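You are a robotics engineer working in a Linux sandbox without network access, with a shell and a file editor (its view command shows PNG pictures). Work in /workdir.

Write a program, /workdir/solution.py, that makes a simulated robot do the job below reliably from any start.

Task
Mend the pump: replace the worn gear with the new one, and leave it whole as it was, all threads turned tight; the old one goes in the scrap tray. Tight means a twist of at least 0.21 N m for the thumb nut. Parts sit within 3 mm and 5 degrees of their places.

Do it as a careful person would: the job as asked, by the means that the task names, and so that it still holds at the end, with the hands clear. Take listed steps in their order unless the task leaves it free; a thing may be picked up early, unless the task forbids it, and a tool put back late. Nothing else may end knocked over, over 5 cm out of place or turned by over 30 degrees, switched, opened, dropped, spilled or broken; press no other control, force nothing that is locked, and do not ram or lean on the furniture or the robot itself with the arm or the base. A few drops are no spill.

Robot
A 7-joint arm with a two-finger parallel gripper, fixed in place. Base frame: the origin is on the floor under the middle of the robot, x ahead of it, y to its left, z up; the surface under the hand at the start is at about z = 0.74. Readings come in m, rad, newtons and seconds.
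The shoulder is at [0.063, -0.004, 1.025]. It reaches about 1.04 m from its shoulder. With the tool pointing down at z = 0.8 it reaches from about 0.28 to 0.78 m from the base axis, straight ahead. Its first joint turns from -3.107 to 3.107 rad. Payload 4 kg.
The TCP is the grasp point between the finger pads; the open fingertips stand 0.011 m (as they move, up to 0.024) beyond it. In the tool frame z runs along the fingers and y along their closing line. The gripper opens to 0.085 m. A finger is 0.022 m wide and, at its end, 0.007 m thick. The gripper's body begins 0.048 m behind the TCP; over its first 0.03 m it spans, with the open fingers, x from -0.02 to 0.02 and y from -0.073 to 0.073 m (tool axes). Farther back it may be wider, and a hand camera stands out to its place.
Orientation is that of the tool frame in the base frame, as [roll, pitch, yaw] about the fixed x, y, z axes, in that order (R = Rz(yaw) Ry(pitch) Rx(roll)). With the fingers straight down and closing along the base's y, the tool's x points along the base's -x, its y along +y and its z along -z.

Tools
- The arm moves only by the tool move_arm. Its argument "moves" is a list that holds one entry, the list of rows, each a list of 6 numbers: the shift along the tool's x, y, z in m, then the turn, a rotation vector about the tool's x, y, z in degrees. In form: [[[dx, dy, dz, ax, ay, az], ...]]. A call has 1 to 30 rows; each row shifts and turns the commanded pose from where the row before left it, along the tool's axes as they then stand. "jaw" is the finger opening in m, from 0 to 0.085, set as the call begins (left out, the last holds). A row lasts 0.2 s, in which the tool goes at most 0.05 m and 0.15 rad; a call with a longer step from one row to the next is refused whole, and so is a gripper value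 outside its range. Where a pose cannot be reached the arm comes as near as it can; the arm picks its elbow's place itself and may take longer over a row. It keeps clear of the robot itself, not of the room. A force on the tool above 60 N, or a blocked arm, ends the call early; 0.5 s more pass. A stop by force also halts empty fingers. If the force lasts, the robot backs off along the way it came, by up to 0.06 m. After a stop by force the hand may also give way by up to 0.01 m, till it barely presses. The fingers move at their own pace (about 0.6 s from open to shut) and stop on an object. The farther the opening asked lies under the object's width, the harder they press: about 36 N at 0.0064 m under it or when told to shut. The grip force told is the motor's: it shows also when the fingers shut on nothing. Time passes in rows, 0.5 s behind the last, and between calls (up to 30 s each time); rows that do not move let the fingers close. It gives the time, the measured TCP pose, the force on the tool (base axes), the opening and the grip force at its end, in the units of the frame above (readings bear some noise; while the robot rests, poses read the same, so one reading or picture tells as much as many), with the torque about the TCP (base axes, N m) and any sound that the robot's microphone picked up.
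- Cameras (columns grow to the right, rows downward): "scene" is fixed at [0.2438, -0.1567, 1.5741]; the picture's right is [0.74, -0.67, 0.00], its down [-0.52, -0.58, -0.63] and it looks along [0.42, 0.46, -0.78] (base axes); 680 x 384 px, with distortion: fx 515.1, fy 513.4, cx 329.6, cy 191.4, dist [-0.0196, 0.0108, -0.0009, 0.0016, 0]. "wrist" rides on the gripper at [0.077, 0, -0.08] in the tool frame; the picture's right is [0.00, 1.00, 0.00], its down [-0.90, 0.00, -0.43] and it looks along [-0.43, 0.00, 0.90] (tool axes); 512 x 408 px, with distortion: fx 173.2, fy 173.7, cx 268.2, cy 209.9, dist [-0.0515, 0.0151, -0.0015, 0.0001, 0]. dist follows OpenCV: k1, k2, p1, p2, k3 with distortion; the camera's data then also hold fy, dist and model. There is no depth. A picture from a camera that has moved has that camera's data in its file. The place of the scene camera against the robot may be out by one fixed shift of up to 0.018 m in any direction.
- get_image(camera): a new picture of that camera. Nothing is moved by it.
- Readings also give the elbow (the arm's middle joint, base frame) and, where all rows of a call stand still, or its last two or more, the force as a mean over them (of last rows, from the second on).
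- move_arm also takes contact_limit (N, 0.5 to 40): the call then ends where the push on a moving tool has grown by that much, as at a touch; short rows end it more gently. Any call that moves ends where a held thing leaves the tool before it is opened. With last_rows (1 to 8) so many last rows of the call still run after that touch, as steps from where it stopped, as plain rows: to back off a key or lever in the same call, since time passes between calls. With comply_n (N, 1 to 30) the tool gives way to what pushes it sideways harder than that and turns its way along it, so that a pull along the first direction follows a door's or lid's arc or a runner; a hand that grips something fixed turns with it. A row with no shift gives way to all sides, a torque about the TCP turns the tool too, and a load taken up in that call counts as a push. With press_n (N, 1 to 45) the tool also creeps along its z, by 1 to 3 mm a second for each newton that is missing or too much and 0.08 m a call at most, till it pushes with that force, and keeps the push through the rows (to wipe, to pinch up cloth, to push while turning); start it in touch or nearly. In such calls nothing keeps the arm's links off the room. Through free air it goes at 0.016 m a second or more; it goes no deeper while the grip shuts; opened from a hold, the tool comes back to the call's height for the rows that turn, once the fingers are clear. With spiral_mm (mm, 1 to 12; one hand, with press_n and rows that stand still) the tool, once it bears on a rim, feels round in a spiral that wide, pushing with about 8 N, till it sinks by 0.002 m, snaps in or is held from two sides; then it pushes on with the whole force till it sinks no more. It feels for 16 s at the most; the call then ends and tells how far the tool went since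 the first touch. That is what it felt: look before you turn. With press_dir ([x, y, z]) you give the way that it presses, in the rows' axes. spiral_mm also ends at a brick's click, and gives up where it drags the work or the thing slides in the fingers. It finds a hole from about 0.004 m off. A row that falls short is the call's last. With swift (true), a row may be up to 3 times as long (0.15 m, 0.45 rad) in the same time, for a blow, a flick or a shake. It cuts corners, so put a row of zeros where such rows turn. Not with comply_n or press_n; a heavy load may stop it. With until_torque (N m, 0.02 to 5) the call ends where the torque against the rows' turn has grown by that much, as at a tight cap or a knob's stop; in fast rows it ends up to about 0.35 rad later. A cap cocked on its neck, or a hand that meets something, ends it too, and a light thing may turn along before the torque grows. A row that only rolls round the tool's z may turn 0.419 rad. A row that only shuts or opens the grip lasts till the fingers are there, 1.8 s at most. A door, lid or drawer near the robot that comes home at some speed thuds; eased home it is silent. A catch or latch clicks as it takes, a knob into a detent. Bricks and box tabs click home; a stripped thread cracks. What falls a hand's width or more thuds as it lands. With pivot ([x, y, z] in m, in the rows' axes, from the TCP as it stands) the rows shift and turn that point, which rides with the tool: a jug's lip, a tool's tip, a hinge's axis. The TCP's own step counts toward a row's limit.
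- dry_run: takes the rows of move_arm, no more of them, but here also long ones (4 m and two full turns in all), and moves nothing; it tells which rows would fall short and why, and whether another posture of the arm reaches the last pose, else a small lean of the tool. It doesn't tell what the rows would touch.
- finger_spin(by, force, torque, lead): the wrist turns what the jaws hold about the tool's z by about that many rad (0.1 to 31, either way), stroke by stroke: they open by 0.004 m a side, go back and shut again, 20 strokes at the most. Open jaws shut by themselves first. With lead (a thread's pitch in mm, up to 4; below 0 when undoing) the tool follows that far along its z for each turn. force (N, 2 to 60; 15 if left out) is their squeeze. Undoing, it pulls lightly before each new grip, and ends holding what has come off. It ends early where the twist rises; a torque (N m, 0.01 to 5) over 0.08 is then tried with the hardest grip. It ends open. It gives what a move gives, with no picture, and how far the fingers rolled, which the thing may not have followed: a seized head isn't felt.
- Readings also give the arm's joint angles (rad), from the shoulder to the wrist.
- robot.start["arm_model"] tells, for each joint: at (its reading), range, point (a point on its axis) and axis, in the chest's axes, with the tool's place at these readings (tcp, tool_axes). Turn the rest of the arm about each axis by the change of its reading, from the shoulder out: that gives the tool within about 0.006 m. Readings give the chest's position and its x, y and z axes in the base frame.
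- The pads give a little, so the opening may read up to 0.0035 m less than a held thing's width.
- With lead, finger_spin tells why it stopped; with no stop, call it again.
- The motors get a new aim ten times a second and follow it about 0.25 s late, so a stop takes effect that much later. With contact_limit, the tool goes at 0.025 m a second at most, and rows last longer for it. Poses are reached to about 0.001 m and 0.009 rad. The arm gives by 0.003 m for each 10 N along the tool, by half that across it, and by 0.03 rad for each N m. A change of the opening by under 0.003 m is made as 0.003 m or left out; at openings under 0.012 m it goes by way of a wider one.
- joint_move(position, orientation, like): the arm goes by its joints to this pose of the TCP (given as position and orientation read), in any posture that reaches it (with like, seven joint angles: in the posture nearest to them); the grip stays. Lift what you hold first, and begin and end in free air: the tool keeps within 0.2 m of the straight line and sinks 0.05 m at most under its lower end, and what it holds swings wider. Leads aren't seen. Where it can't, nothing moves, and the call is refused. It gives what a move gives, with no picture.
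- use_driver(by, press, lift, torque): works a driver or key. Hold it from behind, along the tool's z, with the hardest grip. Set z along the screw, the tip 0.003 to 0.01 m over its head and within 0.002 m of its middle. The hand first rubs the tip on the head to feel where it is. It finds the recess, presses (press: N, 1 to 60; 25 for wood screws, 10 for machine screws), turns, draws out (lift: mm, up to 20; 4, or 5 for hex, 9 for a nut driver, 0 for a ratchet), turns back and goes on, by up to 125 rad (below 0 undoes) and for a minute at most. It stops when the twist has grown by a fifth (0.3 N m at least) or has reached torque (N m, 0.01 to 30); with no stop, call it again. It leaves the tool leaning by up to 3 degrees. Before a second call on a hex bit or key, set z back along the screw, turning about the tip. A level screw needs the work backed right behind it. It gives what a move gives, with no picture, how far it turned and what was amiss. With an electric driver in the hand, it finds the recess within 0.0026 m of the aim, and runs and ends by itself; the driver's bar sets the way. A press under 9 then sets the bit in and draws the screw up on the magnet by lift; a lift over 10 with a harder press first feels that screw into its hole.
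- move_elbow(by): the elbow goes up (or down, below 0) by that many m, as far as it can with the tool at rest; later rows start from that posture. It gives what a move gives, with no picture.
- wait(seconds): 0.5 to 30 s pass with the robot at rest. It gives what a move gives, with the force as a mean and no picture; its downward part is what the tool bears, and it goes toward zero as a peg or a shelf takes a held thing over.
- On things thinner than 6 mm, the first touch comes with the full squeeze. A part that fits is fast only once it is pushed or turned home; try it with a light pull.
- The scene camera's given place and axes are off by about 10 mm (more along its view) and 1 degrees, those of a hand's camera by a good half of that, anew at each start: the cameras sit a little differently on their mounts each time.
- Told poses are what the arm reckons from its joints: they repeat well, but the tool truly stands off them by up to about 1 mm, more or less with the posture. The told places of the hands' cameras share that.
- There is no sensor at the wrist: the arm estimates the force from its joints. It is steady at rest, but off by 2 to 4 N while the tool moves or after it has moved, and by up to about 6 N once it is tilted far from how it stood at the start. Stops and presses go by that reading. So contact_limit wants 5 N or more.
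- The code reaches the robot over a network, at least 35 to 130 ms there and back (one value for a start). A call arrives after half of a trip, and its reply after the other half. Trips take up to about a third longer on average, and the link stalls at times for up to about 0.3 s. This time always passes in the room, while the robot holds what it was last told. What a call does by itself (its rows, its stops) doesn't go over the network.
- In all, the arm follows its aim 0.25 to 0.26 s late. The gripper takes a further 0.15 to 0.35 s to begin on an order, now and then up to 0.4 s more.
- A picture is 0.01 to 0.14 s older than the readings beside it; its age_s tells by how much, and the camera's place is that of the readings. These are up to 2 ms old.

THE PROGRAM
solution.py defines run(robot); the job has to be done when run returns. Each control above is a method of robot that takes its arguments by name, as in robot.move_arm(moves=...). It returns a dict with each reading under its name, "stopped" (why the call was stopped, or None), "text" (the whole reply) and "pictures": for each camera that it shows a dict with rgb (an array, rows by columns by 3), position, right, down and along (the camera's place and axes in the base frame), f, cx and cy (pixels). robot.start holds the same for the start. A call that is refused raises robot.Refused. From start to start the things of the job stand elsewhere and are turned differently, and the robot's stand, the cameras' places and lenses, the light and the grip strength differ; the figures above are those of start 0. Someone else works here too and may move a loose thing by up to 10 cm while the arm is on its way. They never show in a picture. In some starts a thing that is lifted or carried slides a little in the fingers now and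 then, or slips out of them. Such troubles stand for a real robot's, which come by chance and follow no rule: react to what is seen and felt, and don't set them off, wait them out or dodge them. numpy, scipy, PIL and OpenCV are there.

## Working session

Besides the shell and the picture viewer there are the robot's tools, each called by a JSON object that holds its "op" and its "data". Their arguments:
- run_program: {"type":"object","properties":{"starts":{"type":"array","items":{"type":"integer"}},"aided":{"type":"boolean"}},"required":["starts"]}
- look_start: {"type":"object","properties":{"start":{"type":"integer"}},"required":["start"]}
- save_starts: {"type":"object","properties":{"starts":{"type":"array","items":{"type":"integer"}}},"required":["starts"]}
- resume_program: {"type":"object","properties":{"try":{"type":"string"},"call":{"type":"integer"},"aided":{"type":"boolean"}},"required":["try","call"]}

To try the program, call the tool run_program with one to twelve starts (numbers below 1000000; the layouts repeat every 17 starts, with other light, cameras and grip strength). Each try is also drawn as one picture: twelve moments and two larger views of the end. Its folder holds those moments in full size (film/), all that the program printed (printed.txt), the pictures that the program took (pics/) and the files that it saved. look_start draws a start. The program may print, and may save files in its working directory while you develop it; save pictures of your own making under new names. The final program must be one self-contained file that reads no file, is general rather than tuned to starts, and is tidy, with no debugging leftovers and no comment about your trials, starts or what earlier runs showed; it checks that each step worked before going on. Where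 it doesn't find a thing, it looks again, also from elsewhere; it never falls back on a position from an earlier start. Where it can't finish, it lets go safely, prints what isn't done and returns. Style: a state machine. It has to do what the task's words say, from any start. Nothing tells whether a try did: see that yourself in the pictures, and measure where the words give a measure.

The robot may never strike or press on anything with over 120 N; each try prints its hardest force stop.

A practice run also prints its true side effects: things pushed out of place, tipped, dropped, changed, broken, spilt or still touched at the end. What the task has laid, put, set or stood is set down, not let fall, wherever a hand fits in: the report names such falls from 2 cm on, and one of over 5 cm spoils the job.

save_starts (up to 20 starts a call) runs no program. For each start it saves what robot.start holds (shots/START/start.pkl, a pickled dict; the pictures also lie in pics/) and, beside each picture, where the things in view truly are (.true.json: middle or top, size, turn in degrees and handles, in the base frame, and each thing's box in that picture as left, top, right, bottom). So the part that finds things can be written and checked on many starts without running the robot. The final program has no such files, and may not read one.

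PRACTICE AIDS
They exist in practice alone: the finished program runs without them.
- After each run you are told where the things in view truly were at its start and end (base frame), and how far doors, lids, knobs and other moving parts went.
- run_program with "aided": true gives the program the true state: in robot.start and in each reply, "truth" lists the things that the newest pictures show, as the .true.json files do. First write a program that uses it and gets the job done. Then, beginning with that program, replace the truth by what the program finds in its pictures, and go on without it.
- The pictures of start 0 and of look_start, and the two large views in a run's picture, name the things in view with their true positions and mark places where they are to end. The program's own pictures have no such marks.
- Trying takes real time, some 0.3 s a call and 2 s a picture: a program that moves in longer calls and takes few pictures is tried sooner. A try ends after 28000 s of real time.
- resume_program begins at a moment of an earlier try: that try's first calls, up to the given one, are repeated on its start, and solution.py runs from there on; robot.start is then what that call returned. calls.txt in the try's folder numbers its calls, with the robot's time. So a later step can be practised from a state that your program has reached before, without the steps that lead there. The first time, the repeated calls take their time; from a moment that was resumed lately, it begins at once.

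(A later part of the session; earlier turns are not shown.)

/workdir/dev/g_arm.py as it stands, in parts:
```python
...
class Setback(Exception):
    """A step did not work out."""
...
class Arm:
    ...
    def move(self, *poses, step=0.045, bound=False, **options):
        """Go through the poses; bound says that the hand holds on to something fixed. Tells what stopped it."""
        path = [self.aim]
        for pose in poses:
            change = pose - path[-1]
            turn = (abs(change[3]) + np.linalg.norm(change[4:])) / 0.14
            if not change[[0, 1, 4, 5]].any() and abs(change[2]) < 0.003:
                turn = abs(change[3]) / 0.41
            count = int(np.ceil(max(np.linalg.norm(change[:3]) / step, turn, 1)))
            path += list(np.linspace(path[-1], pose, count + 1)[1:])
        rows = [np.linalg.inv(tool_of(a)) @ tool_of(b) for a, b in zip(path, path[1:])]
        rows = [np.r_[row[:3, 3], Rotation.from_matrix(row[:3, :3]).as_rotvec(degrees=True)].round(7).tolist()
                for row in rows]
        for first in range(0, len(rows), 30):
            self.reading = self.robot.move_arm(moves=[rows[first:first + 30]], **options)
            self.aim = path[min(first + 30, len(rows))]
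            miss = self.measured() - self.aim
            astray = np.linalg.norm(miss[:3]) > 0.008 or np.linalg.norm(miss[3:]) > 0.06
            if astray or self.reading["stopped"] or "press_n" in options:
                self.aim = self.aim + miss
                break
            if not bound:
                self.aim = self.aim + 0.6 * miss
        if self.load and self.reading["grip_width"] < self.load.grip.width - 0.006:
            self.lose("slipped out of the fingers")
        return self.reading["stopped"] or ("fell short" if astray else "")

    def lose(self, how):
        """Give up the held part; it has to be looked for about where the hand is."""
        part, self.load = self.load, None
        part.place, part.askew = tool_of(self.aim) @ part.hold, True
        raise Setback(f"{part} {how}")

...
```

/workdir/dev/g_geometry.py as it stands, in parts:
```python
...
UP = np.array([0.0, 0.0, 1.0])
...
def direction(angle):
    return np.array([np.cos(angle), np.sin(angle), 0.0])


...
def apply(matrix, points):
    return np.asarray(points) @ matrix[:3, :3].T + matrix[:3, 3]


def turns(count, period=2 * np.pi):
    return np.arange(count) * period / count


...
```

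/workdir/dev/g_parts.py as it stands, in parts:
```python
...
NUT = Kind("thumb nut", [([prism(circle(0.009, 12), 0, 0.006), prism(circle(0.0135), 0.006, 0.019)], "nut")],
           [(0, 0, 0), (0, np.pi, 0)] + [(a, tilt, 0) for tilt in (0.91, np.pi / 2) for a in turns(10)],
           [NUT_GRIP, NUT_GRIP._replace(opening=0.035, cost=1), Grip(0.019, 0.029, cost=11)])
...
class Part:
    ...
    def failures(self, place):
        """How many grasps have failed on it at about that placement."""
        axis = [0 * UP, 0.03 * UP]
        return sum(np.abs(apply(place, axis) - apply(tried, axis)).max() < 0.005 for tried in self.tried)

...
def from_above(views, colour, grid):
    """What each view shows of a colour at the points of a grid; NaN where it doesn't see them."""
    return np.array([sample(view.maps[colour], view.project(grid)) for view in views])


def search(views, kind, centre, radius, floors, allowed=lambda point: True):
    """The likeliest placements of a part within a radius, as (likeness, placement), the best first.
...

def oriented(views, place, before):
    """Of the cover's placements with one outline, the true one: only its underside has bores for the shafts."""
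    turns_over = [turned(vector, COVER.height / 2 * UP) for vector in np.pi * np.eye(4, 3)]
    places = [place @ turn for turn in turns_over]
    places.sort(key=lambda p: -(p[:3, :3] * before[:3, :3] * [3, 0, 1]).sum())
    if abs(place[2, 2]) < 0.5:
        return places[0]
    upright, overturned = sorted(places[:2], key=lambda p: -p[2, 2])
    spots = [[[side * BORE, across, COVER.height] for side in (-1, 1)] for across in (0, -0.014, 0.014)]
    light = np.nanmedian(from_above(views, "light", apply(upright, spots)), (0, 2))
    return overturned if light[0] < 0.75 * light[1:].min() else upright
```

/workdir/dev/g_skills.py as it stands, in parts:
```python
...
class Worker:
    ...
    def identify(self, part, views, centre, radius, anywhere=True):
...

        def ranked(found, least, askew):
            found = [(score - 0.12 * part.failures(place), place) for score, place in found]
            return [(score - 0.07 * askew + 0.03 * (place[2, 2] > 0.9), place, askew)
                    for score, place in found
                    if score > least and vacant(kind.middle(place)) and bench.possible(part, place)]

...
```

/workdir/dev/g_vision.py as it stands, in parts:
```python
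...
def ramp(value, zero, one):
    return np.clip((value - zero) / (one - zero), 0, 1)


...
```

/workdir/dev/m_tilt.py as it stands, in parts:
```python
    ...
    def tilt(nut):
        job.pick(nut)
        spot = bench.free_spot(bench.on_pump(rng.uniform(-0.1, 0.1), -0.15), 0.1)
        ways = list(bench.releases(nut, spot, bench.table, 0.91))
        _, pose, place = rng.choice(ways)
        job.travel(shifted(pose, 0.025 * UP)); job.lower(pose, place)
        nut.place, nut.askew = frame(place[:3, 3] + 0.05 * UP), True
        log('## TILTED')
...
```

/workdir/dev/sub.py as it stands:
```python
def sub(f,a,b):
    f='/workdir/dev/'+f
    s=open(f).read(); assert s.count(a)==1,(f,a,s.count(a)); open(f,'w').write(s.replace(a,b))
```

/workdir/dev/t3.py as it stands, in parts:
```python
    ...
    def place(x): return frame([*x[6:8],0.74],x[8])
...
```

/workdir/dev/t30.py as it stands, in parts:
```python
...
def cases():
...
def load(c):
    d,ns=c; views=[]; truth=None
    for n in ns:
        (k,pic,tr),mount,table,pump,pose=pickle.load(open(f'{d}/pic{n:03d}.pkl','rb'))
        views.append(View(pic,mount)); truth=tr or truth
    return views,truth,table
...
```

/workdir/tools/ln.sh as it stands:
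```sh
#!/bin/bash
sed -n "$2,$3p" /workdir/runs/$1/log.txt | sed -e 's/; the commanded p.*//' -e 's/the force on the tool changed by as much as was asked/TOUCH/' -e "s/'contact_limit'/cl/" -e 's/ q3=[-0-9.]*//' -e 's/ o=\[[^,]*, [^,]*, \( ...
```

View /workdir/view/nuts_tilt.png

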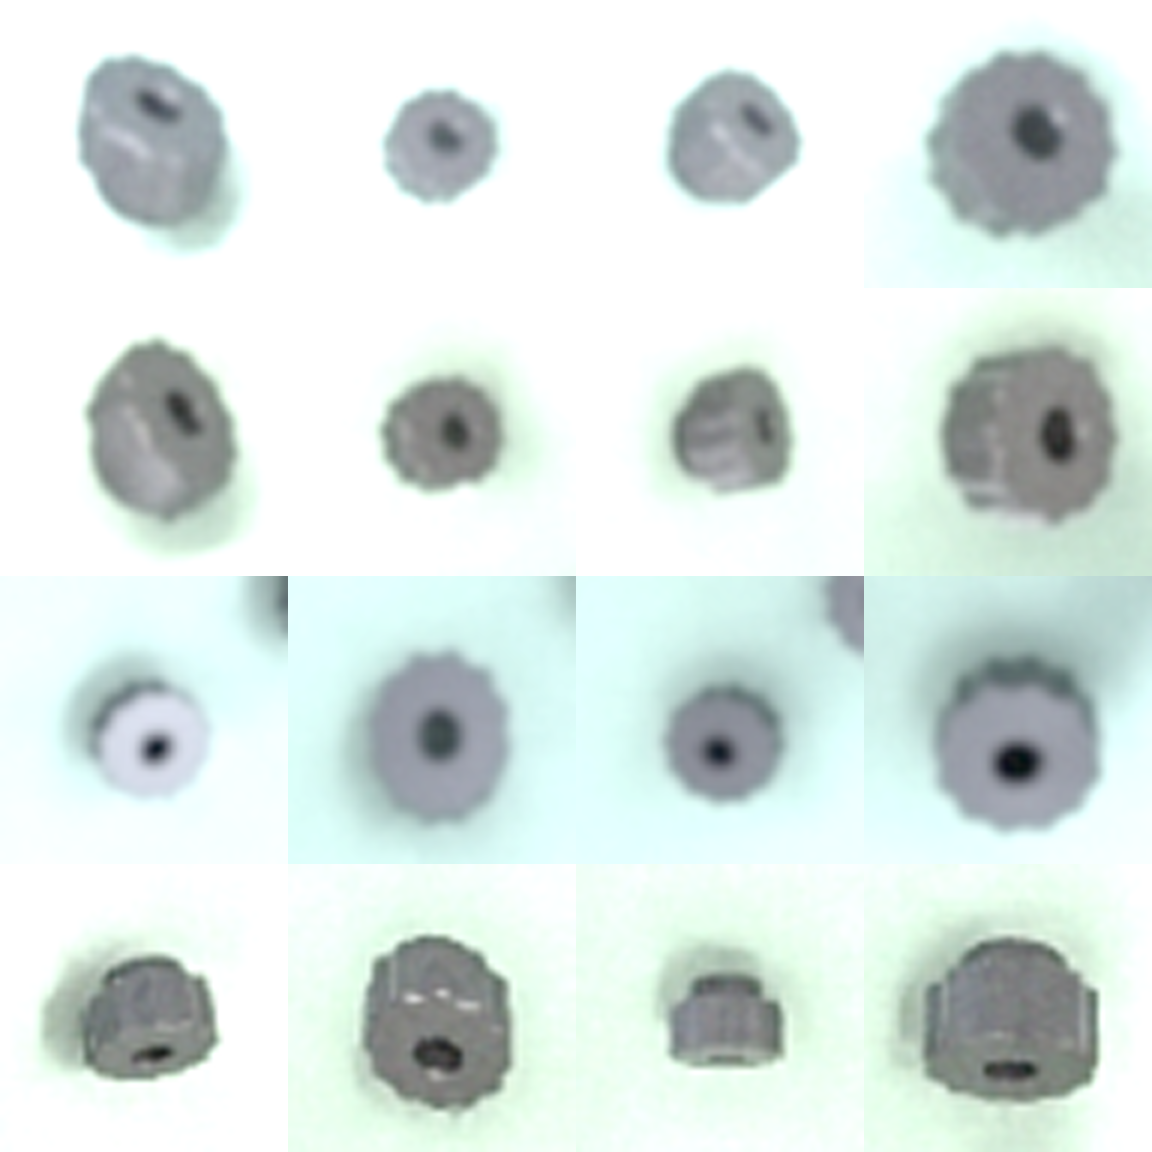

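```bash
cd /workdir/dev; cat > t32.py <<'E'
from t30 import *
import warnings; warnings.simplefilter('ignore')
def hole(views, place):
    face = NUT.height * (place[2, 2] > -0.5) * UP
    spots = [[face + radius * direction(a) for a in turns(8)] for radius in (0.0015, 0.007)]
    inside, around = from_above(views, "light", apply(place, spots)).mean(2).T
    return np.nan_to_num(ramp(inside / around, 0.95, 0.55)).mean()
def work(c):
    try: views,truth,table=load(c)
    except Exception as e: return None
    nuts=[t for t in truth or [] if t['name']=='thumb nut' and 0.74<t['centre'][2]<0.757]
    if not nuts: return None
    mid=np.mean([v.origin for v in views],0)
    t=min(nuts,key=lambda t:np.linalg.norm((t['centre']-mid)[:2]))
    if np.linalg.norm((t['centre']-mid)[:2])>0.1: return None
    found=search(views,NUT,np.array(t['centre']),0.015,[table])
    return c[0].split('/')[-1],c[1],t['tilt'],[(round(float(s),3),int(round(np.degrees(np.arccos(np.clip(p[2,2],-1,1))))),round(float(hole(views,p)),2)) for s,p in found]
if __name__=='__main__':
    cs=list(cases()); print(len(cs))
    with Pool(4) as p: R=[r for r in p.map(work,cs) if r]
    pickle.dump(R,open('nutcases2.pkl','wb'))
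E
time python3 t32.py; python3 - <<'E'
import pickle,numpy as np
R=[r for r in pickle.load(open('/workdir/dev/nutcases2.pkl','rb')) if r[3] and r[3][0][0]>0.5]
print(len(R))
for up,w in [(0.03,0),(0,0),(0.03,0.1),(0.02,0.1),(0.01,0.1),(0.02,0.15),(0.0,0.1)]:
    bad=[];marg={}
    for r in R:
        sc=[(s+up*(t<20)+w*h,t) for s,t,h in r[3]]
        right=max([s for s,t in sc if abs(t-r[2])<15],default=-1); wrong=max([s for s,t in sc if abs(t-r[2])>=15],default=right-0.2)
        marg.setdefault(int(round(r[2]/45)),[]).append(right-wrong)
        if right<=wrong: bad.append(r)
    print(up,w,len(bad),{k:(len(v),np.percentile(v,[0,2,10,50]).round(3).tolist()) for k,v in sorted(marg.items())})
    if (up,w)==(0.02,0.1):
        for b in bad: print('   ',b)
for r in R[::9]: print(r)
E
```

```text
504
386
0.03 0 9 {0: (234, [0.016, 0.043, 0.047, 0.055]), 1: (67, [-0.03, -0.024, -0.006, 0.049]), 2: (75, [0.032, 0.041, 0.072, 0.121]), 4: (10, [0.033, 0.036, 0.047, 0.164])}
0 0 2 {0: (234, [-0.014, 0.013, 0.017, 0.025]), 1: (67, [0.0, 0.006, 0.016, 0.066]), 2: (75, [0.032, 0.053, 0.072, 0.121]), 4: (10, [0.033, 0.041, 0.073, 0.164])}
0.03 0.1 0 {0: (234, [0.016, 0.048, 0.145, 0.155]), 1: (67, [0.065, 0.069, 0.079, 0.11]), 2: (75, [0.042, 0.057, 0.064, 0.124]), 4: (10, [0.051, 0.061, 0.103, 0.236])}
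0.02 0.1 0 {0: (234, [0.006, 0.038, 0.135, 0.145]), 1: (67, [0.072, 0.076, 0.087, 0.11]), 2: (75, [0.042, 0.058, 0.066, 0.124]), 4: (10, [0.061, 0.07, 0.104, 0.241])}
0.01 0.1 1 {0: (234, [-0.004, 0.028, 0.125, 0.135]), 1: (67, [0.072, 0.081, 0.094, 0.118]), 2: (75, [0.042, 0.058, 0.07, 0.124]), 4: (10, [0.071, 0.078, 0.105, 0.246])}
0.02 0.15 0 {0: (234, [0.006, 0.038, 0.185, 0.195]), 1: (67, [0.079, 0.105, 0.12, 0.154]), 2: (75, [0.047, 0.055, 0.07, 0.136]), 4: (10, [0.062, 0.077, 0.138, 0.266])}
0.0 0.1 1 {0: (234, [-0.014, 0.018, 0.115, 0.125]), 1: (67, [0.072, 0.082, 0.1, 0.128]), 2: (75, [0.042, 0.058, 0.074, 0.124]), 4: (10, [0.081, 0.086, 0.106, 0.251])}
('023_start17', [387, 389, 391], 0, [(0.805, 0, 1.0), (0.78, 52, 0.0), (0.777, 52, 0.0)])
('026_start0', [94, 96, 98], 0, [(0.777, 0, 1.0), (0.757, 53, 0.0), (0.753, 52, 0.0)])
('026_start10', [388, 390, 392], 0, [(0.812, 0, 1.0), (0.791, 52, 0.0), (0.791, 53, 0.0)])
('026_start14', [366, 368, 370], 0, [(0.816, 0, 1.0), (0.802, 52, 0.0), (0.799, 53, 0.0)])
('026_start14', [464, 466, 468, 472], 90, [(0.76, 90, 0.1), (0.655, 90, 0.16), (0.653, 90, 0.14)])
('026_start14', [552, 554, 556], 90, [(0.795, 90, 0.09), (0.786, 90, 0.1), (0.667, 90, 0.08)])
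('026_start14', [618, 620, 622, 625], 90, [(0.757, 90, 0.14), (0.658, 90, 0.15), (0.649, 90, 0.13)])
('026_start14', [706, 708, 710], 90, [(0.783, 90, 0.05), (0.665, 180, 0.05), (0.663, 90, 0.03)])
('026_start14', [776, 778, 780, 783], 90, [(0.759, 90, 0.15), (0.66, 90, 0.12), (0.656, 90, 0.13)])
('027_start1', [123, 125, 127], 90, [(0.777, 90, 0.08), (0.764, 90, 0.09), (0.664, 90, 0.0)])
('027_start1', [258, 260, 262], 0, [(0.793, 0, 1.0), (0.762, 180, 1.0), (0.76, 53, 0.0)])
('028_start11', [293, 295, 297], 0, [(0.846, 0, 1.0), (0.814, 52, 0.0), (0.812, 52, 0.0)])
('028_start15', [405, 407, 409, 411], 0, [(0.799, 0, 1.0), (0.775, 53, 0.0), (0.772, 52, 0.0)])
('028_start6', [557, 559, 561, 563], 0, [(0.8, 0, 1.0), (0.768, 52, 0.0), (0.764, 53, 0.0)])
('037_start0', [312, 314, 316], 0, [(0.776, 0, 1.0), (0.757, 180, 1.0), (0.752, 53, 0.0)])
('037_start1', [302, 304, 306], 0, [(0.784, 0, 1.0), (0.769, 52, 0.0), (0.767, 52, 0.0)])
('037_start10', [369, 371, 373, 377], 0, [(0.829, 0, 1.0), (0.801, 52, 0.0), (0.798, 52, 0.0)])
('037_start15', [372, 374, 376], 0, [(0.808, 0, 1.0), (0.788, 52, 0.0), (0.782, 52, 0.0)])
('037_start15', [436, 438, 440, 444], 90, [(0.779, 90, 0.34), (0.77, 89, 0.34), (0.677, 55, 0.21)])
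('037_start16', [387, 389, 391], 0, [(0.813, 0, 1.0), (0.797, 53, 0.0), (0.793, 52, 0.0)])
('037_start16', [447, 449, 451, 454], 0, [(0.816, 0, 1.0), (0.788, 52, 0.0), (0.786, 52, 0.0)])
('037_start6', [231, 233, 235], 0, [(0.81, 0, 1.0), (0.786, 53, 0.0), (0.784, 52, 0.0)])
('038_start12', [149, 151, 153, 157], 0, [(0.799, 0, 1.0), (0.771, 52, 0.0), (0.759, 52, 0.0)])
('038_start12', [225, 227, 229, 231], 52, [(0.79, 53, 0.78), (0.782, 53, 0.73), (0.721, 180, 0.03)])
('038_start12', [303, 305, 307, 309], 0, [(0.823, 0, 1.0), (0.788, 52, 0.0), (0.785, 53, 0.0)])
('038_start13', [157, 159, 161, 164], 0, [(0.789, 0, 1.0), (0.753, 53, 0.0), (0.747, 52, 0.0)])
('038_start13', [230, 232, 234, 236], 52, [(0.8, 54, 0.85), (0.796, 53, 0.84), (0.717, 180, 0.0)])
('038_start13', [308, 310, 312], 0, [(0.827, 0, 1.0), (0.798, 52, 0.0), (0.794, 52, 0.0)])
('038_start14', [156, 158, 160], 0, [(0.802, 0, 1.0), (0.787, 53, 0.0), (0.786, 53, 0.0)])
('038_start14', [224, 226, 228, 230], 0, [(0.803, 0, 1.0), (0.779, 52, 0.0), (0.77, 52, 0.0)])
('038_start14', [301, 303, 305], 0, [(0.814, 0, 1.0), (0.795, 52, 0.0), (0.793, 52, 0.0)])
('038_start14', [372, 374, 376, 378], 0, [(0.792, 0, 1.0), (0.769, 53, 0.0), (0.755, 53, 0.0)])
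('038_start14', [494, 496, 498], 52, [(0.767, 53, 0.55), (0.757, 53, 0.56), (0.712, 180, 0.06)])
('038_start2', [207, 209, 211], 0, [(0.808, 0, 1.0), (0.791, 53, 0.0), (0.787, 52, 0.0)])
('038_start2', [277, 279, 281], 52, [(0.779, 53, 0.7), (0.74, 180, 0.0), (0.735, 53, 0.71)])
('038_start2', [358, 360, 362], 0, [(0.805, 0, 1.0), (0.788, 53, 0.0), (0.777, 52, 0.0)])
('038_start2', [470, 472, 474], 52, [(0.774, 53, 0.88), (0.752, 180, 0.0), (0.75, 53, 0.8)])
('038_start27', [181, 183, 185], 0, [(0.816, 0, 1.0), (0.796, 52, 0.0), (0.787, 52, 0.0)])
('038_start27', [245, 247, 249, 251], 0, [(0.802, 0, 1.0), (0.777, 53, 0.0), (0.769, 52, 0.0)])
('038_start27', [362, 364, 366], 52, [(0.786, 53, 0.92), (0.781, 0, 0.0), (0.779, 53, 0.93)])
('038_start7', [168, 170, 172, 174], 52, [(0.799, 53, 0.83), (0.798, 53, 0.83), (0.729, 180, 0.06)])
('038_start7', [248, 250, 252, 255], 52, [(0.802, 53, 0.82), (0.773, 52, 0.83), (0.74, 52, 0.05)])
('038_start7', [317, 319, 321, 323], 0, [(0.81, 0, 1.0), (0.779, 52, 0.0), (0.777, 52, 0.0)])
real	1m33.624s
user	3m1.059s
sys	0m1.149s
```

```bash
cd /workdir/dev; rm -rf ../dev_bak4; cp -r ../dev ../dev_bak4; cat sub.py; cat > p1.py <<'E'
from sub import sub
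sub('g_parts.py', '''def oriented(views, place, before):''', '''def hole_shows(views, place):
    """From 0 to 1: how clearly a nut's hole shows in the face that it turns up. Its outline tells little of its tilt."""
    face = NUT.height * (place[2, 2] > -0.5) * UP
    spots = [[face + radius * direction(a) for a in turns(8)] for radius in (0.0015, 0.007)]
    inside, around = from_above(views, "light", apply(place, spots)).mean(2).T
    return np.nan_to_num(ramp(inside / around, 0.95, 0.55)).mean()


def oriented(views, place, before):''')
sub('g_skills.py', '''        def ranked(found, least, askew):
            found = [(score - 0.12 * part.failures(place), place) for score, place in found]
            return [(score - 0.07 * askew + 0.03 * (place[2, 2] > 0.9), place, askew)
                    for score, place in found
''', '''        def credit(place):
            return 0.03 * (place[2, 2] > 0.9) + (0.1 * hole_shows(views, place) if kind is NUT else 0)

        def ranked(found, least, askew):
            found = [(score - 0.12 * part.failures(place), place) for score, place in found]
            return [(score + credit(place) - 0.07 * askew, place, askew) for score, place in found
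''')
sub('g_arm.py', '''        if self.load and self.reading["grip_width"] < self.load.grip.width - 0.006:
            self.lose("slipped out of the fingers")
        return self.reading["stopped"] or ("fell short" if astray else "")
''', '''        self.check_grip()
        return self.reading["stopped"] or ("fell short" if astray else "")

    def check_grip(self):
        part, width = self.load, self.reading["grip_width"]
        if part and width < 0.006:
            self.lose("slipped out of the fingers")
        if part and width < part.grip.width - 0.006:
            part.grip = part.grip._replace(width=width)
            raise Setback(f"{part} has shifted in the fingers")
''')
E
python3 p1.py; awk 'length>120' g_*.py; cat harness*.py | head -120; cat build.py
```

```text
def sub(f,a,b):
    f='/workdir/dev/'+f
    s=open(f).read(); assert s.count(a)==1,(f,a,s.count(a)); open(f,'w').write(s.replace(a,b))
    """From 0 to 1: how clearly a nut's hole shows in the face that it turns up. Its outline tells little of its tilt."""


# ================= development harness
import time, pickle, traceback
np.set_printoptions(suppress=True, precision=4, linewidth=200)
_LOG = open('log.txt', 'w')
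def log(*a):
    print(*a, file=_LOG); _LOG.flush()
def _f(F):
    return f"{F[:3,3]} tilt {np.degrees(np.arccos(np.clip(F[2,2],-1,1))):.1f} yaw {np.degrees(yaw_of(F)):.1f}"
class Proxy:
    def __init__(s, r): s.r = r; s.start = r.start; s.Refused = r.Refused; s.n = 0; s.truth = None; s.t0 = time.time(); s.pics = []
    def __getattr__(s, name):
        def f(**k):
            r = getattr(s.r, name)(**k); s.n += 1
            if name == 'get_image':
                s.truth = r.get('truth'); s.pics.append((s.n, r['pictures'][k['camera']], s.truth))
                pickle.dump((s.pics[-1], JOB.mount.copy(), JOB.bench.table, JOB.bench.pump, JOB.arm.measured()), open(f'pic{s.n:03d}.pkl', 'wb'))
                log(f"  [{s.n}] image", *[f"\n        T {t['name']} {t['centre']} y{t['yaw']} t{t['tilt']}" for t in (s.truth or []) if 'centre' in t and t['name'] not in ('leaflet','pump gasket') and s.changed(t)])
            else:
                o = {a: b for a, b in k.items() if a not in ('moves','position','orientation','like')}
                log(f"  [{s.n}] {name[:4]}{len(k['moves'][0]) if 'moves' in k else ''} {o or ''} t={r['clock']} p={np.array(r['position'])} o={r['orientation']} q7={r['joint angles'][6]:.2f} q3={r['joint angles'][2]:.1f} F={r['force']} Mz={r['torque'][2]} w={r['grip_width']} {(r['stopped'] or '')[:90]}",
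                    *[l for l in r['text'].split('\n') if l.startswith(('the tool went','fingers rolled','out of reach','sound','heard')) or 'thud' in l or 'crack' in l or 'click' in l])
            return r
        return f
    seen = set()
    def changed(s, t):
        k = (t['name'], *t['centre'], t['yaw'], t['tilt']); new = k not in s.seen; s.seen.add(k); return new
def _wrap(cls, name, after=None):
    g = getattr(cls, name)
    def f(self, *a, **k):
        if name not in ('identify', 'teeth'): log(f"> {name}", *[x.kind.name for x in a if isinstance(x, Part)], f"(real {time.time()-JOB.robot.t0:.0f})")
        try: r = g(self, *a, **k)
        except Setback as e:
            if not getattr(e, 'told', 0): log('!! SETBACK', e); e.told = 1
            raise
        if after: log('<', name, after(self, r, *a))
        return r
    setattr(cls, name, f)
for _s in State:
    if hasattr(Repair, _s.name.lower()): _wrap(Repair, _s.name.lower())
_wrap(Repair, 'calibrate', lambda s, r, *a: f"mount {s.mount*1000} table {s.bench.table:.4f} pump {_f(s.bench.pump)}")
_wrap(Worker, 'touch', lambda s, r, *a: f"{r*1000:.1f} mm")
_wrap(Worker, 'check_hold', lambda s, r: _f(s.arm.load.hold))
_wrap(Worker, 'lift', lambda s, r, *a: f"{_f(s.arm.load.hold)} {s.arm.load.grip}")
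_wrap(Worker, 'insert', lambda s, r, *a: f"{r*1000:.1f} mm")
_wrap(Worker, 'identify', lambda s, r, p, *a: f"{r} {p.middle} t{np.degrees(np.arccos(np.clip(p.place[2,2],-1,1))):.0f} askew {p.askew}")
_wrap(Repair, 'teeth', lambda s, r, *a: f"{a[2]} mean {r.mean():.2f} amp {abs(r @ np.exp(10j*turns(120)))/60:.2f} phase {np.degrees(np.angle(r @ np.exp(10j*turns(120))))/10:.1f}")
_wrap(Worker, 'park'); _wrap(Worker, 'nudge'); _wrap(Worker, 'pick'); _wrap(Repair, 'get_clear'); _wrap(Repair, 'unscrew'); _wrap(Repair, 'start_thread'); _wrap(Repair, 'run_down')
_search = search
def search(views, kind, *a, **k):
    r = _search(views, kind, *a, **k)
    log('  search', kind.name, len(views), ' | '.join(f"{s:.2f} {kind.middle(F)} t{np.degrees(np.arccos(np.clip(F[2,2],-1,1))):.0f} y{np.degrees(yaw_of(F)):.1f}" for s, F in r[:3]))
    return r
_fit = fit
def fit(views, bodies, place_of, start, spread, reaches):
    x = _fit(views, bodies, place_of, start, spread, reaches)
    if len(start) == 4: log('  inhand', x * 1000, round(likeness(views, bodies, place_of(start)), 2), round(likeness(views, bodies, place_of(x)), 2))
    return x
def run(robot):
    global JOB
    JOB = Repair(Proxy(robot))
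    try:
        MODE(JOB)
    except Exception:
        log(traceback.format_exc()); print(traceback.format_exc()[-600:])
    log('end real', time.time() - JOB.robot.t0)
def MODE(job): job.run()
import sys,re
out=[]
for f in ('geometry','vision','parts','arm','bench','skills','job'):
    s=open(f'/workdir/dev/g_{f}.py').read()
    s=re.sub(r'^from g_\w+ import \*\n','',s)
    out.append(s.strip('\n'))
s='\n\n\n'.join(out)+'\n'
if 'final' not in sys.argv:
    s+=open('/workdir/dev/harness.py').read()
    for f in sys.argv[1:]: s+='\n'+open(f).read()
open('/workdir/solution.py','w').write(s)
compile(s,'solution.py','exec'); print(len(s.split('\n')),'lines')
```

```bash
cd /workdir/dev; python3 - <<'E'
from sub import sub
sub('g_parts.py','''"""From 0 to 1: how clearly a nut's hole shows in the face that it turns up. Its outline tells little of its tilt."""''','''"""From 0 to 1: how clearly a nut's hole shows in its upper face; its outline tells little of its tilt."""''')
E
awk 'length>120' g_*.py; python3 build.py m_tilt.py
```

```text
1515 lines
```

{"op": "run_program", "data": {"starts": [2,27,14,9], "aided": true}}

```text
start 2: the program ran to its end; ended at 1050 s after 520 calls; force stops 0; side effects: none; picture: runs/039_start2/film.png
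truly, at the start (base frame, m): new gear middle [0.689, 0.311, 0.765], turned 0.0 degrees; pump gasket middle [0.61, 0.25, 0.791], turned -90.0 degrees; pump cover middle [0.61, 0.25, 0.797], turned -90.0 degrees; thumb nut middle [0.61, 0.304, 0.817], turned -90.0 degrees; thumb nut middle [0.61, 0.196, 0.817], turned -90.0 degrees; scrap tray top [0.679, 0.043, 0.744], turned 180.0 degrees; scrap tray middle [0.679, 0.043, 0.752], turned 180.0 degrees
truly, at the end (base frame, m): new gear middle [0.689, 0.311, 0.765], turned 0.0 degrees; pump gasket middle [0.61, 0.25, 0.791], turned -90.0 degrees; pump cover middle [0.61, 0.25, 0.797], turned -90.0 degrees; thumb nut middle [0.61, 0.304, 0.817], turned 59.0 degrees; thumb nut middle [0.61, 0.196, 0.817], turned -140.0 degrees; scrap tray top [0.679, 0.043, 0.744], turned 180.0 degrees; leaflet middle [0.856, 0.329, 0.873], turned -85.0 degrees; scrap tray middle [0.679, 0.043, 0.752], turned 180.0 degrees
the thumb nut met something on the way down

start 27: the program ran to its end; ended at 1004 s after 483 calls; force stops 0; side effects: none; picture: runs/039_start27/film.png
truly, at the start (base frame, m): new gear middle [0.457, 0.24, 0.765], turned 146.0 degrees; pump gasket middle [0.61, 0.3, 0.791], turned -90.0 degrees; pump cover middle [0.61, 0.3, 0.797], turned -90.0 degrees; thumb nut middle [0.61, 0.354, 0.817], turned -90.0 degrees; thumb nut middle [0.61, 0.246, 0.817], turned -90.0 degrees; scrap tray top [0.486, 0.128, 0.744], turned -5.0 degrees; scrap tray middle [0.486, 0.128, 0.752], turned -5.0 degrees
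truly, at the end (base frame, m): new gear middle [0.457, 0.24, 0.765], turned 146.0 degrees; pump gasket middle [0.61, 0.3, 0.791], turned -90.0 degrees; pump cover middle [0.61, 0.3, 0.797], turned -90.0 degrees; thumb nut middle [0.61, 0.354, 0.817], turned -14.0 degrees; thumb nut middle [0.61, 0.246, 0.817], turned 49.0 degrees; scrap tray top [0.486, 0.128, 0.744], turned -5.0 degrees; scrap tray middle [0.486, 0.128, 0.752], turned -5.0 degrees; leaflet middle [0.892, 0.259, 0.873], turned -88.0 degrees

start 14: the program ran to its end; ended at 1185 s after 601 calls; force stops 0; side effects: none; picture: runs/039_start14/film.png
truly, at the start (base frame, m): new gear middle [0.691, 0.08, 0.758], turned -59.0 degrees; pump gasket middle [0.66, 0.25, 0.791], turned -90.0 degrees; pump cover middle [0.66, 0.25, 0.797], turned -90.0 degrees; thumb nut middle [0.66, 0.304, 0.817], turned -90.0 degrees; thumb nut middle [0.66, 0.196, 0.817], turned -90.0 degrees; scrap tray top [0.751, 0.01, 0.744], turned -91.0 degrees
truly, at the end (base frame, m): new gear middle [0.691, 0.08, 0.758], turned -59.0 degrees; pump gasket middle [0.66, 0.25, 0.791], turned -90.0 degrees; pump cover middle [0.66, 0.25, 0.797], turned -90.0 degrees; thumb nut middle [0.66, 0.304, 0.817], turned -39.0 degrees; thumb nut middle [0.66, 0.196, 0.817], turned 34.0 degrees; scrap tray top [0.751, 0.01, 0.744], turned -91.0 degrees; leaflet middle [0.838, 0.31, 0.873], turned -89.0 degrees; scrap tray middle [0.751, 0.01, 0.752], turned -91.0 degrees
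the fingers didn't get hold of the thumb nut
the thumb nut met something on the way down
the thumb nut met something on the way down
the thumb nut met something on the way down

start 9: the program ran to its end; ended at 1200 s after 598 calls; force stops 0; side effects: none; picture: runs/039_start9/film.png
truly, at the start (base frame, m): new gear middle [0.703, 0.26, 0.765], turned 124.0 degrees; pump gasket middle [0.61, 0.3, 0.791], turned -90.0 degrees; pump cover middle [0.61, 0.3, 0.797], turned -90.0 degrees; thumb nut middle [0.61, 0.354, 0.817], turned -90.0 degrees; thumb nut middle [0.61, 0.246, 0.817], turned -90.0 degrees; scrap tray top [0.7, 0.06, 0.744], turned -90.0 degrees
truly, at the end (base frame, m): new gear middle [0.703, 0.26, 0.765], turned 124.0 degrees; pump gasket middle [0.61, 0.3, 0.791], turned -90.0 degrees; pump cover middle [0.61, 0.3, 0.797], turned -90.0 degrees; thumb nut middle [0.61, 0.354, 0.817], turned 43.0 degrees; thumb nut middle [0.61, 0.246, 0.817], turned -122.0 degrees; scrap tray top [0.7, 0.06, 0.744], turned -90.0 degrees; leaflet middle [0.867, 0.416, 0.873], turned -85.0 degrees; scrap tray middle [0.7, 0.06, 0.752], turned -90.0 degrees
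the thumb nut met something on the way down
the thumb nut slipped out of the fingers
the thumb nut slipped out of the fingers
```

```bash
cd /workdir; for s in 2 27 14 9; do echo == $s; grep -n "SETBACK\|^##" runs/039_start$s/log.txt | tr '\n' ';' | cut -c1-1200; echo; done; n=$(grep -n "slipped" runs/039_start9/log.txt | head -1 | cut -d: -f1); tools/ln.sh 039_start9 $((n-25)) $((n+45)) 200
```

```text
== 2
12:## OK after 0;45:## OK after 0;115:## OK after 0;188:## OK after 0;214:## TILTED;215:## OK after 0;269:## FETCHED;275:## OK after 0;300:## TILTED;301:## OK after 0;336:## TILTED;337:## OK after 0;393:## FETCHED;397:!! SETBACK the thumb nut met something on the way down;424:## FETCHED;430:## OK after 1;456:## TILTED;457:## OK after 0;585:## OK after 0;700:## OK after 0;715:## OK after 0;731:## OK after 0;

== 27
12:## OK after 0;45:## OK after 0;114:## OK after 0;185:## OK after 0;214:## TILTED;215:## OK after 0;262:## FETCHED;268:## OK after 0;295:## TILTED;296:## OK after 0;320:## TILTED;321:## OK after 0;369:## FETCHED;375:## OK after 0;401:## TILTED;402:## OK after 0;519:## OK after 0;641:## OK after 0;657:## OK after 0;673:## OK after 0;

== 14
12:## OK after 0;45:## OK after 0;116:## OK after 0;189:## OK after 0;215:## TILTED;216:## OK after 0;264:## FETCHED;270:## OK after 0;295:## TILTED;296:## OK after 0;321:## TILTED;322:## OK after 0;403:!! SETBACK the fingers didn't get hold of the thumb nut;426:## FETCHED;430:!! SETBACK the thumb nut met something on the way down;466:## FETCHED;470:!! SETBACK the thumb nut met something on the way down;507:## FETCHED;511:!! SETBACK the thumb nut met something on the way down;538:## FETCHED;544:## OK after 4;569:## TILTED;570:## OK after 0;709:## OK after 0;830:## OK after 0;844:## OK after 0;858:## OK after 0;

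== 9
13:## OK after 0;46:## OK after 0;116:## OK after 0;187:## OK after 0;213:## TILTED;214:## OK after 0;260:## FETCHED;266:## OK after 0;291:## TILTED;292:## OK after 0;317:## TILTED;318:## OK after 0;378:## FETCHED;382:!! SETBACK the thumb nut met something on the way down;409:## FETCHED;415:## OK after 1;442:## TILTED;443:## OK after 0;510:!! SETBACK the thumb nut slipped out of the fingers;580:!! SETBACK the thumb nut slipped out of the fingers;702:## OK after 2;829:## OK after 0;845:## OK after 0;860:## OK after 0;

 [332] move1 {'jaw': 0.044} t=617.0 p=[0.4569 0.2487 0.7662] h=2.092 q7=0.71 F=[1.0, -1.1, -1.1] Mz=-0.01 w=0.0445 
 [333] move2 t=618.0 p=[0.4576 0.2485 0.8115] h=2.094 q7=0.77 F=[1.0, 0.9, -1.3] Mz=-0.14 w=0.0445 
> pick thumb nut (real 707)
 [334] move4 {'jaw': 0.085} t=619.5 p=[0.4 0.2092 0.8994] h=2.094 q7=0.81 F=[3.2, 1.7, -1.8] Mz=-0.06 w=0.0847 
 [335] image 
 T thumb nut [0.458, 0.248, 0.749] y60.0 t0
 [336] move6 {'jaw': 0.085} t=621.6 p=[0.5208 0.1398 0.8992] h=2.093 q7=1.12 F=[1.5, -1.8, -1.0] Mz=-0.08 w=0.0847 
 [337] image
 [338] move6 {'jaw': 0.085} t=623.8 p=[0.5193 0.2794 0.8988] h=2.093 q7=0.96 F=[1.2, 1.2, -1.4] Mz=-0.04 w=0.0847 
 [339] image
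 search thumb nut 3 0.80 [0.4577 0.2483 0.7487] t0 y-3.2 | 0.76 [0.4586 0.248 0.7521] t52 y144.9 | 0.76 [0.4586 0.2484 0.7521] t52 y174.5
< identify 0.9263059559464455 [0.4577 0.2483 0.7487] t0 askew False
 [340] move4 {'jaw': 0.044} t=627.0 p=[0.457 0.2485 0.8113] h=2.095 q7=0.76 F=[1.4, 0.9, -0.7] Mz=-0.02 w=0.0448 
 [341] move1 t=627.7 p=[0.4584 0.2477 0.8119] h=2.093 q7=0.76 F=[1.2, 0.1, -0.4] Mz=-0.01 w=0.0448 
 [342] move1 t=628.5 p=[0.4582 0.2478 0.8117] h=2.093 q7=0.76 F=[1.3, 0.0, -0.3] Mz=-0.03 w=0.0448 
 [343] image
 search thumb nut 4 0.78 [0.4575 0.2486 0.7487] t0 y-4.0 | 0.74 [0.4584 0.2478 0.7521] t52 y150.3 | 0.74 [0.4586 0.2487 0.7521] t53 y173.8
< identify 0.9124108019471169 [0.4575 0.2486 0.7487] t0 askew False
 [344] move1 t=630.2 p=[0.4574 0.2486 0.8118] h=2.093 q7=0.76 F=[1.4, -1.0, -0.1] Mz=-0.02 w=0.0448 
 [345] move10 {cl: 8} t=632.9 p=[0.4572 0.2489 0.7662] h=2.094 q7=0.72 F=[0.5, -0.2, -1.0] Mz=-0.05 w=0.0448 
 [346] move1 {'jaw': 0} t=634.6 p=[0.4573 0.2487 0.7667] h=2.094 q7=0.72 F=[1.2, -0.1, -1.4] Mz=-0.06 w=0.0279 
> lift thumb nut (real 724)
 [347] move7 {cl: 15} t=636.6 p=[0.4572 0.2487 0.7969] h=2.094 q7=0.74 F=[1.5, -0.7, -2.7] Mz=-0.04 w=0.0279 
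< lift [-0.0001 0. 0.0275] tilt 179.8 yaw 124.0 Grip(width=0.0275, opening=0.044, low=0.0035, high=0.0165, cost=0)
 [348] move11 t=638.8 p=[0.557 0.3188 0.8732] h=2.738 q7=1.61 F=[2.2, -0.3, -2.7] Mz=-0.09 w=0.0 stopped in row 8: the held thing left the tool
!! SETBACK the thumb nut slipped out of the fingers
> get_clear (real 729)
 [349] move1 {'jaw': 0.012} t=640.1 p=[0.5567 0.319 0.873 ] h=2.738 q7=1.61 F=[2.4, 0.2, -2.3] Mz=-0.07 w=0.012 
 [350] move2 {cl: 15} t=641.1 p=[0.5564 0.3188 0.8789] h=2.738 q7=1.61 F=[2.6, 2.2, -1.1] Mz=-0.11 w=0.012 
> fit_nuts (real 732)
 [351] move4 {'jaw': 0.085} t=643.5 p=[0.5187 0.3004 0.8993] h=2.738 q7=1.54 F=[1.0, 1.2, -1.2] Mz=-0.08 w=0.0851 
 [352] image 
 T thumb nut [0.46, 0.322, 0.754] y121.0 t90
 [353] move6 {'jaw': 0.085} t=645.6 p=[0.6384 0.232 0.8985] h=2.738 q7=1.89 F=[0.9, 0.6, -1.7] Mz=-0.12 w=0.0851 
 [354] image
 [355] move6 {'jaw': 0.085} t=648.5 p=[0.6388 0.3697 0.9001] h=2.735 q7=1.92 F=[-0.1, 0.1, -3.1] Mz=-0.12 w=0.0851 
 [356] image
 search thumb nut 3 0.78 [0.4607 0.3224 0.7528] t91 y13.7 | 0.70 [0.4586 0.3212 0.7487] t0 y0.0 | 0.68 [0.4576 0.3226 0.752 ] t53 y-39.3
< identify 0.7826153039932251 [0.4607 0.3224 0.7528] t91 askew True
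 [357] move8 {'jaw': 0.085} t=652.3 p=[0.4221 0.3055 0.8989] h=2.735 q7=1.31 F=[0.9, -0.9, -0.8] Mz=-0.05 w=0.0851 
 [358] image
 [359] move6 {'jaw': 0.085} t=654.4 p=[0.5423 0.2351 0.8993] h=2.735 q7=1.63 F=[2.0, 0.2, -1.5] Mz=-0.1 w=0.0851 
 [360] image
 [361] move6 {'jaw': 0.085} t=656.6 p=[0.5411 0.3738 0.8982] h=2.74 q7=1.59 F=[1.0, -0.7, -1.2] Mz=-0.06 w=0.0851 
 [362] image
 search thumb nut 3 0.78 [0.4601 0.3223 0.7527] t90 y-36.3 | 0.65 [0.459 0.3217 0.7521] t53 y-153.4 | 0.64 [0.4592 0.3209 0.752 ] t53 y-161.7
< identify 0.8072742559015751 [0.4601 0.3223 0.7527] t90 askew True
> start_thread thumb nut (real 751)
> pick thumb nut (real 751)
 [363] move6 {'jaw': 0.085} t=659.1 p=[0.421 0.3041 0.8984] h=2.74 q7=1.31 F=[1.0, 0.5, -0.2] Mz=-0.08 w=0.0851 
 [364] image
 [365] move6 {'jaw': 0.085} t=661.2 p=[0.5418 0.2356 0.8997] h=2.74 q7=1.63 F=[0.8, 0.6, -1.1] Mz=-0.01 w=0.0851 
 [366] image
 [367] move6 {'jaw': 0.085} t=663.5 p=[0.5408 0.3745 0.8992] h=2.74 q7=1.58 F=[0.4, 1.2, -2.2] Mz=-0.09 w=0.0851 
 [368] image
 search thumb nut 3 0.78 [0.4603 0.3224 0.7528] t91 y-22.8 | 0.65 [0.4594 0.321 0.752 ] t53 y-160.9 | 0.65 [0.4592 0.3218 0.7521] t53 y-150.9
< identify 0.8156606592237949 [0.4603 0.3224 0.7528] t91 askew True
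 [369] move18 {'jaw': 0.044} t=669.1 p=[0.4555 0.32 0.8145] h=0.522 q7=-0.65 F=[0.7, 0.1, -0.6] Mz=-0.05 w=0.0445 
 [370] image
 search thumb nut 4 0.79 [0.4602 0.3224 0.7527] t90 y-38.8 | 0.67 [0.4579 0.321 0.7487] t0 y1.5 | 0.65 [0.458 0.3197 0.7521] t52 y72.5
< identify 0.8109626062214375 [0.4602 0.3224 0.7527] t90 askew True
 [371] move9 {cl: 8} t=672.4 p=[0.4558 0.32 0.7695] h=0.531 q7=-0.69 F=[0.9, -0.9, -2.0] Mz=-0.05 w=0.0445 
 [372] move1 {'jaw': 0} t=674.2 p=[0.4557 0.3199 0.7694] h=0.531 q7=-0.69 F=[0.9, -1.0, -1.8] Mz=-0.05 w=0.0272 
> lift thumb nut (real 769)
 [373] move7 {cl: 15} t=676.2 p=[0.456 0.3196 0.8002] h=0.532 q7=-0.66 F=[0.9, -0.3, -1.8] Mz=-0.12 w=0.0272 
< lift [0.0146 0. 0.0167] tilt 89.8 yaw 77.6 Grip(width=0.0275, opening=0.044, low=0.0035, high=0.0165, cost=0)
> pick thumb nut (real 771)
> park (real 771)
 [374] move10 t=683.8 p=[0.3685 0.4611 0.7946] h=-0.256 q7=-1.57 F=[1.3, 0.3, -2.9] Mz=-0.05 w=0.0272 
 [375] move8 {cl: 7} t=685.9 p=[0.369 0.4606 0.7692] h=-0.256 q7=-1.57 F=[0.7, -0.8, -0.9] Mz=-0.03 w=0.0272 stopped in row 8: TOUCH
 [376] move1 {'jaw': 0.044} t=687.8 p=[0.3682 0.4613 0.7685] h=-0.256 q7=-1.57 F=[-0.7, 0.3, -1.4] Mz=0.06 w=0.0435 
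```

```bash
cd /workdir/dev; python3 build.py final; cd ..; cp solution.py final_v3.py; python3 -m pyflakes solution.py 2>/dev/null; awk 'length>120' solution.py; grep -n "open(\|pickle\|truth\|log(" solution.py
```

```text
1420 lines
107:        log = np.log(rgb + 8)
```

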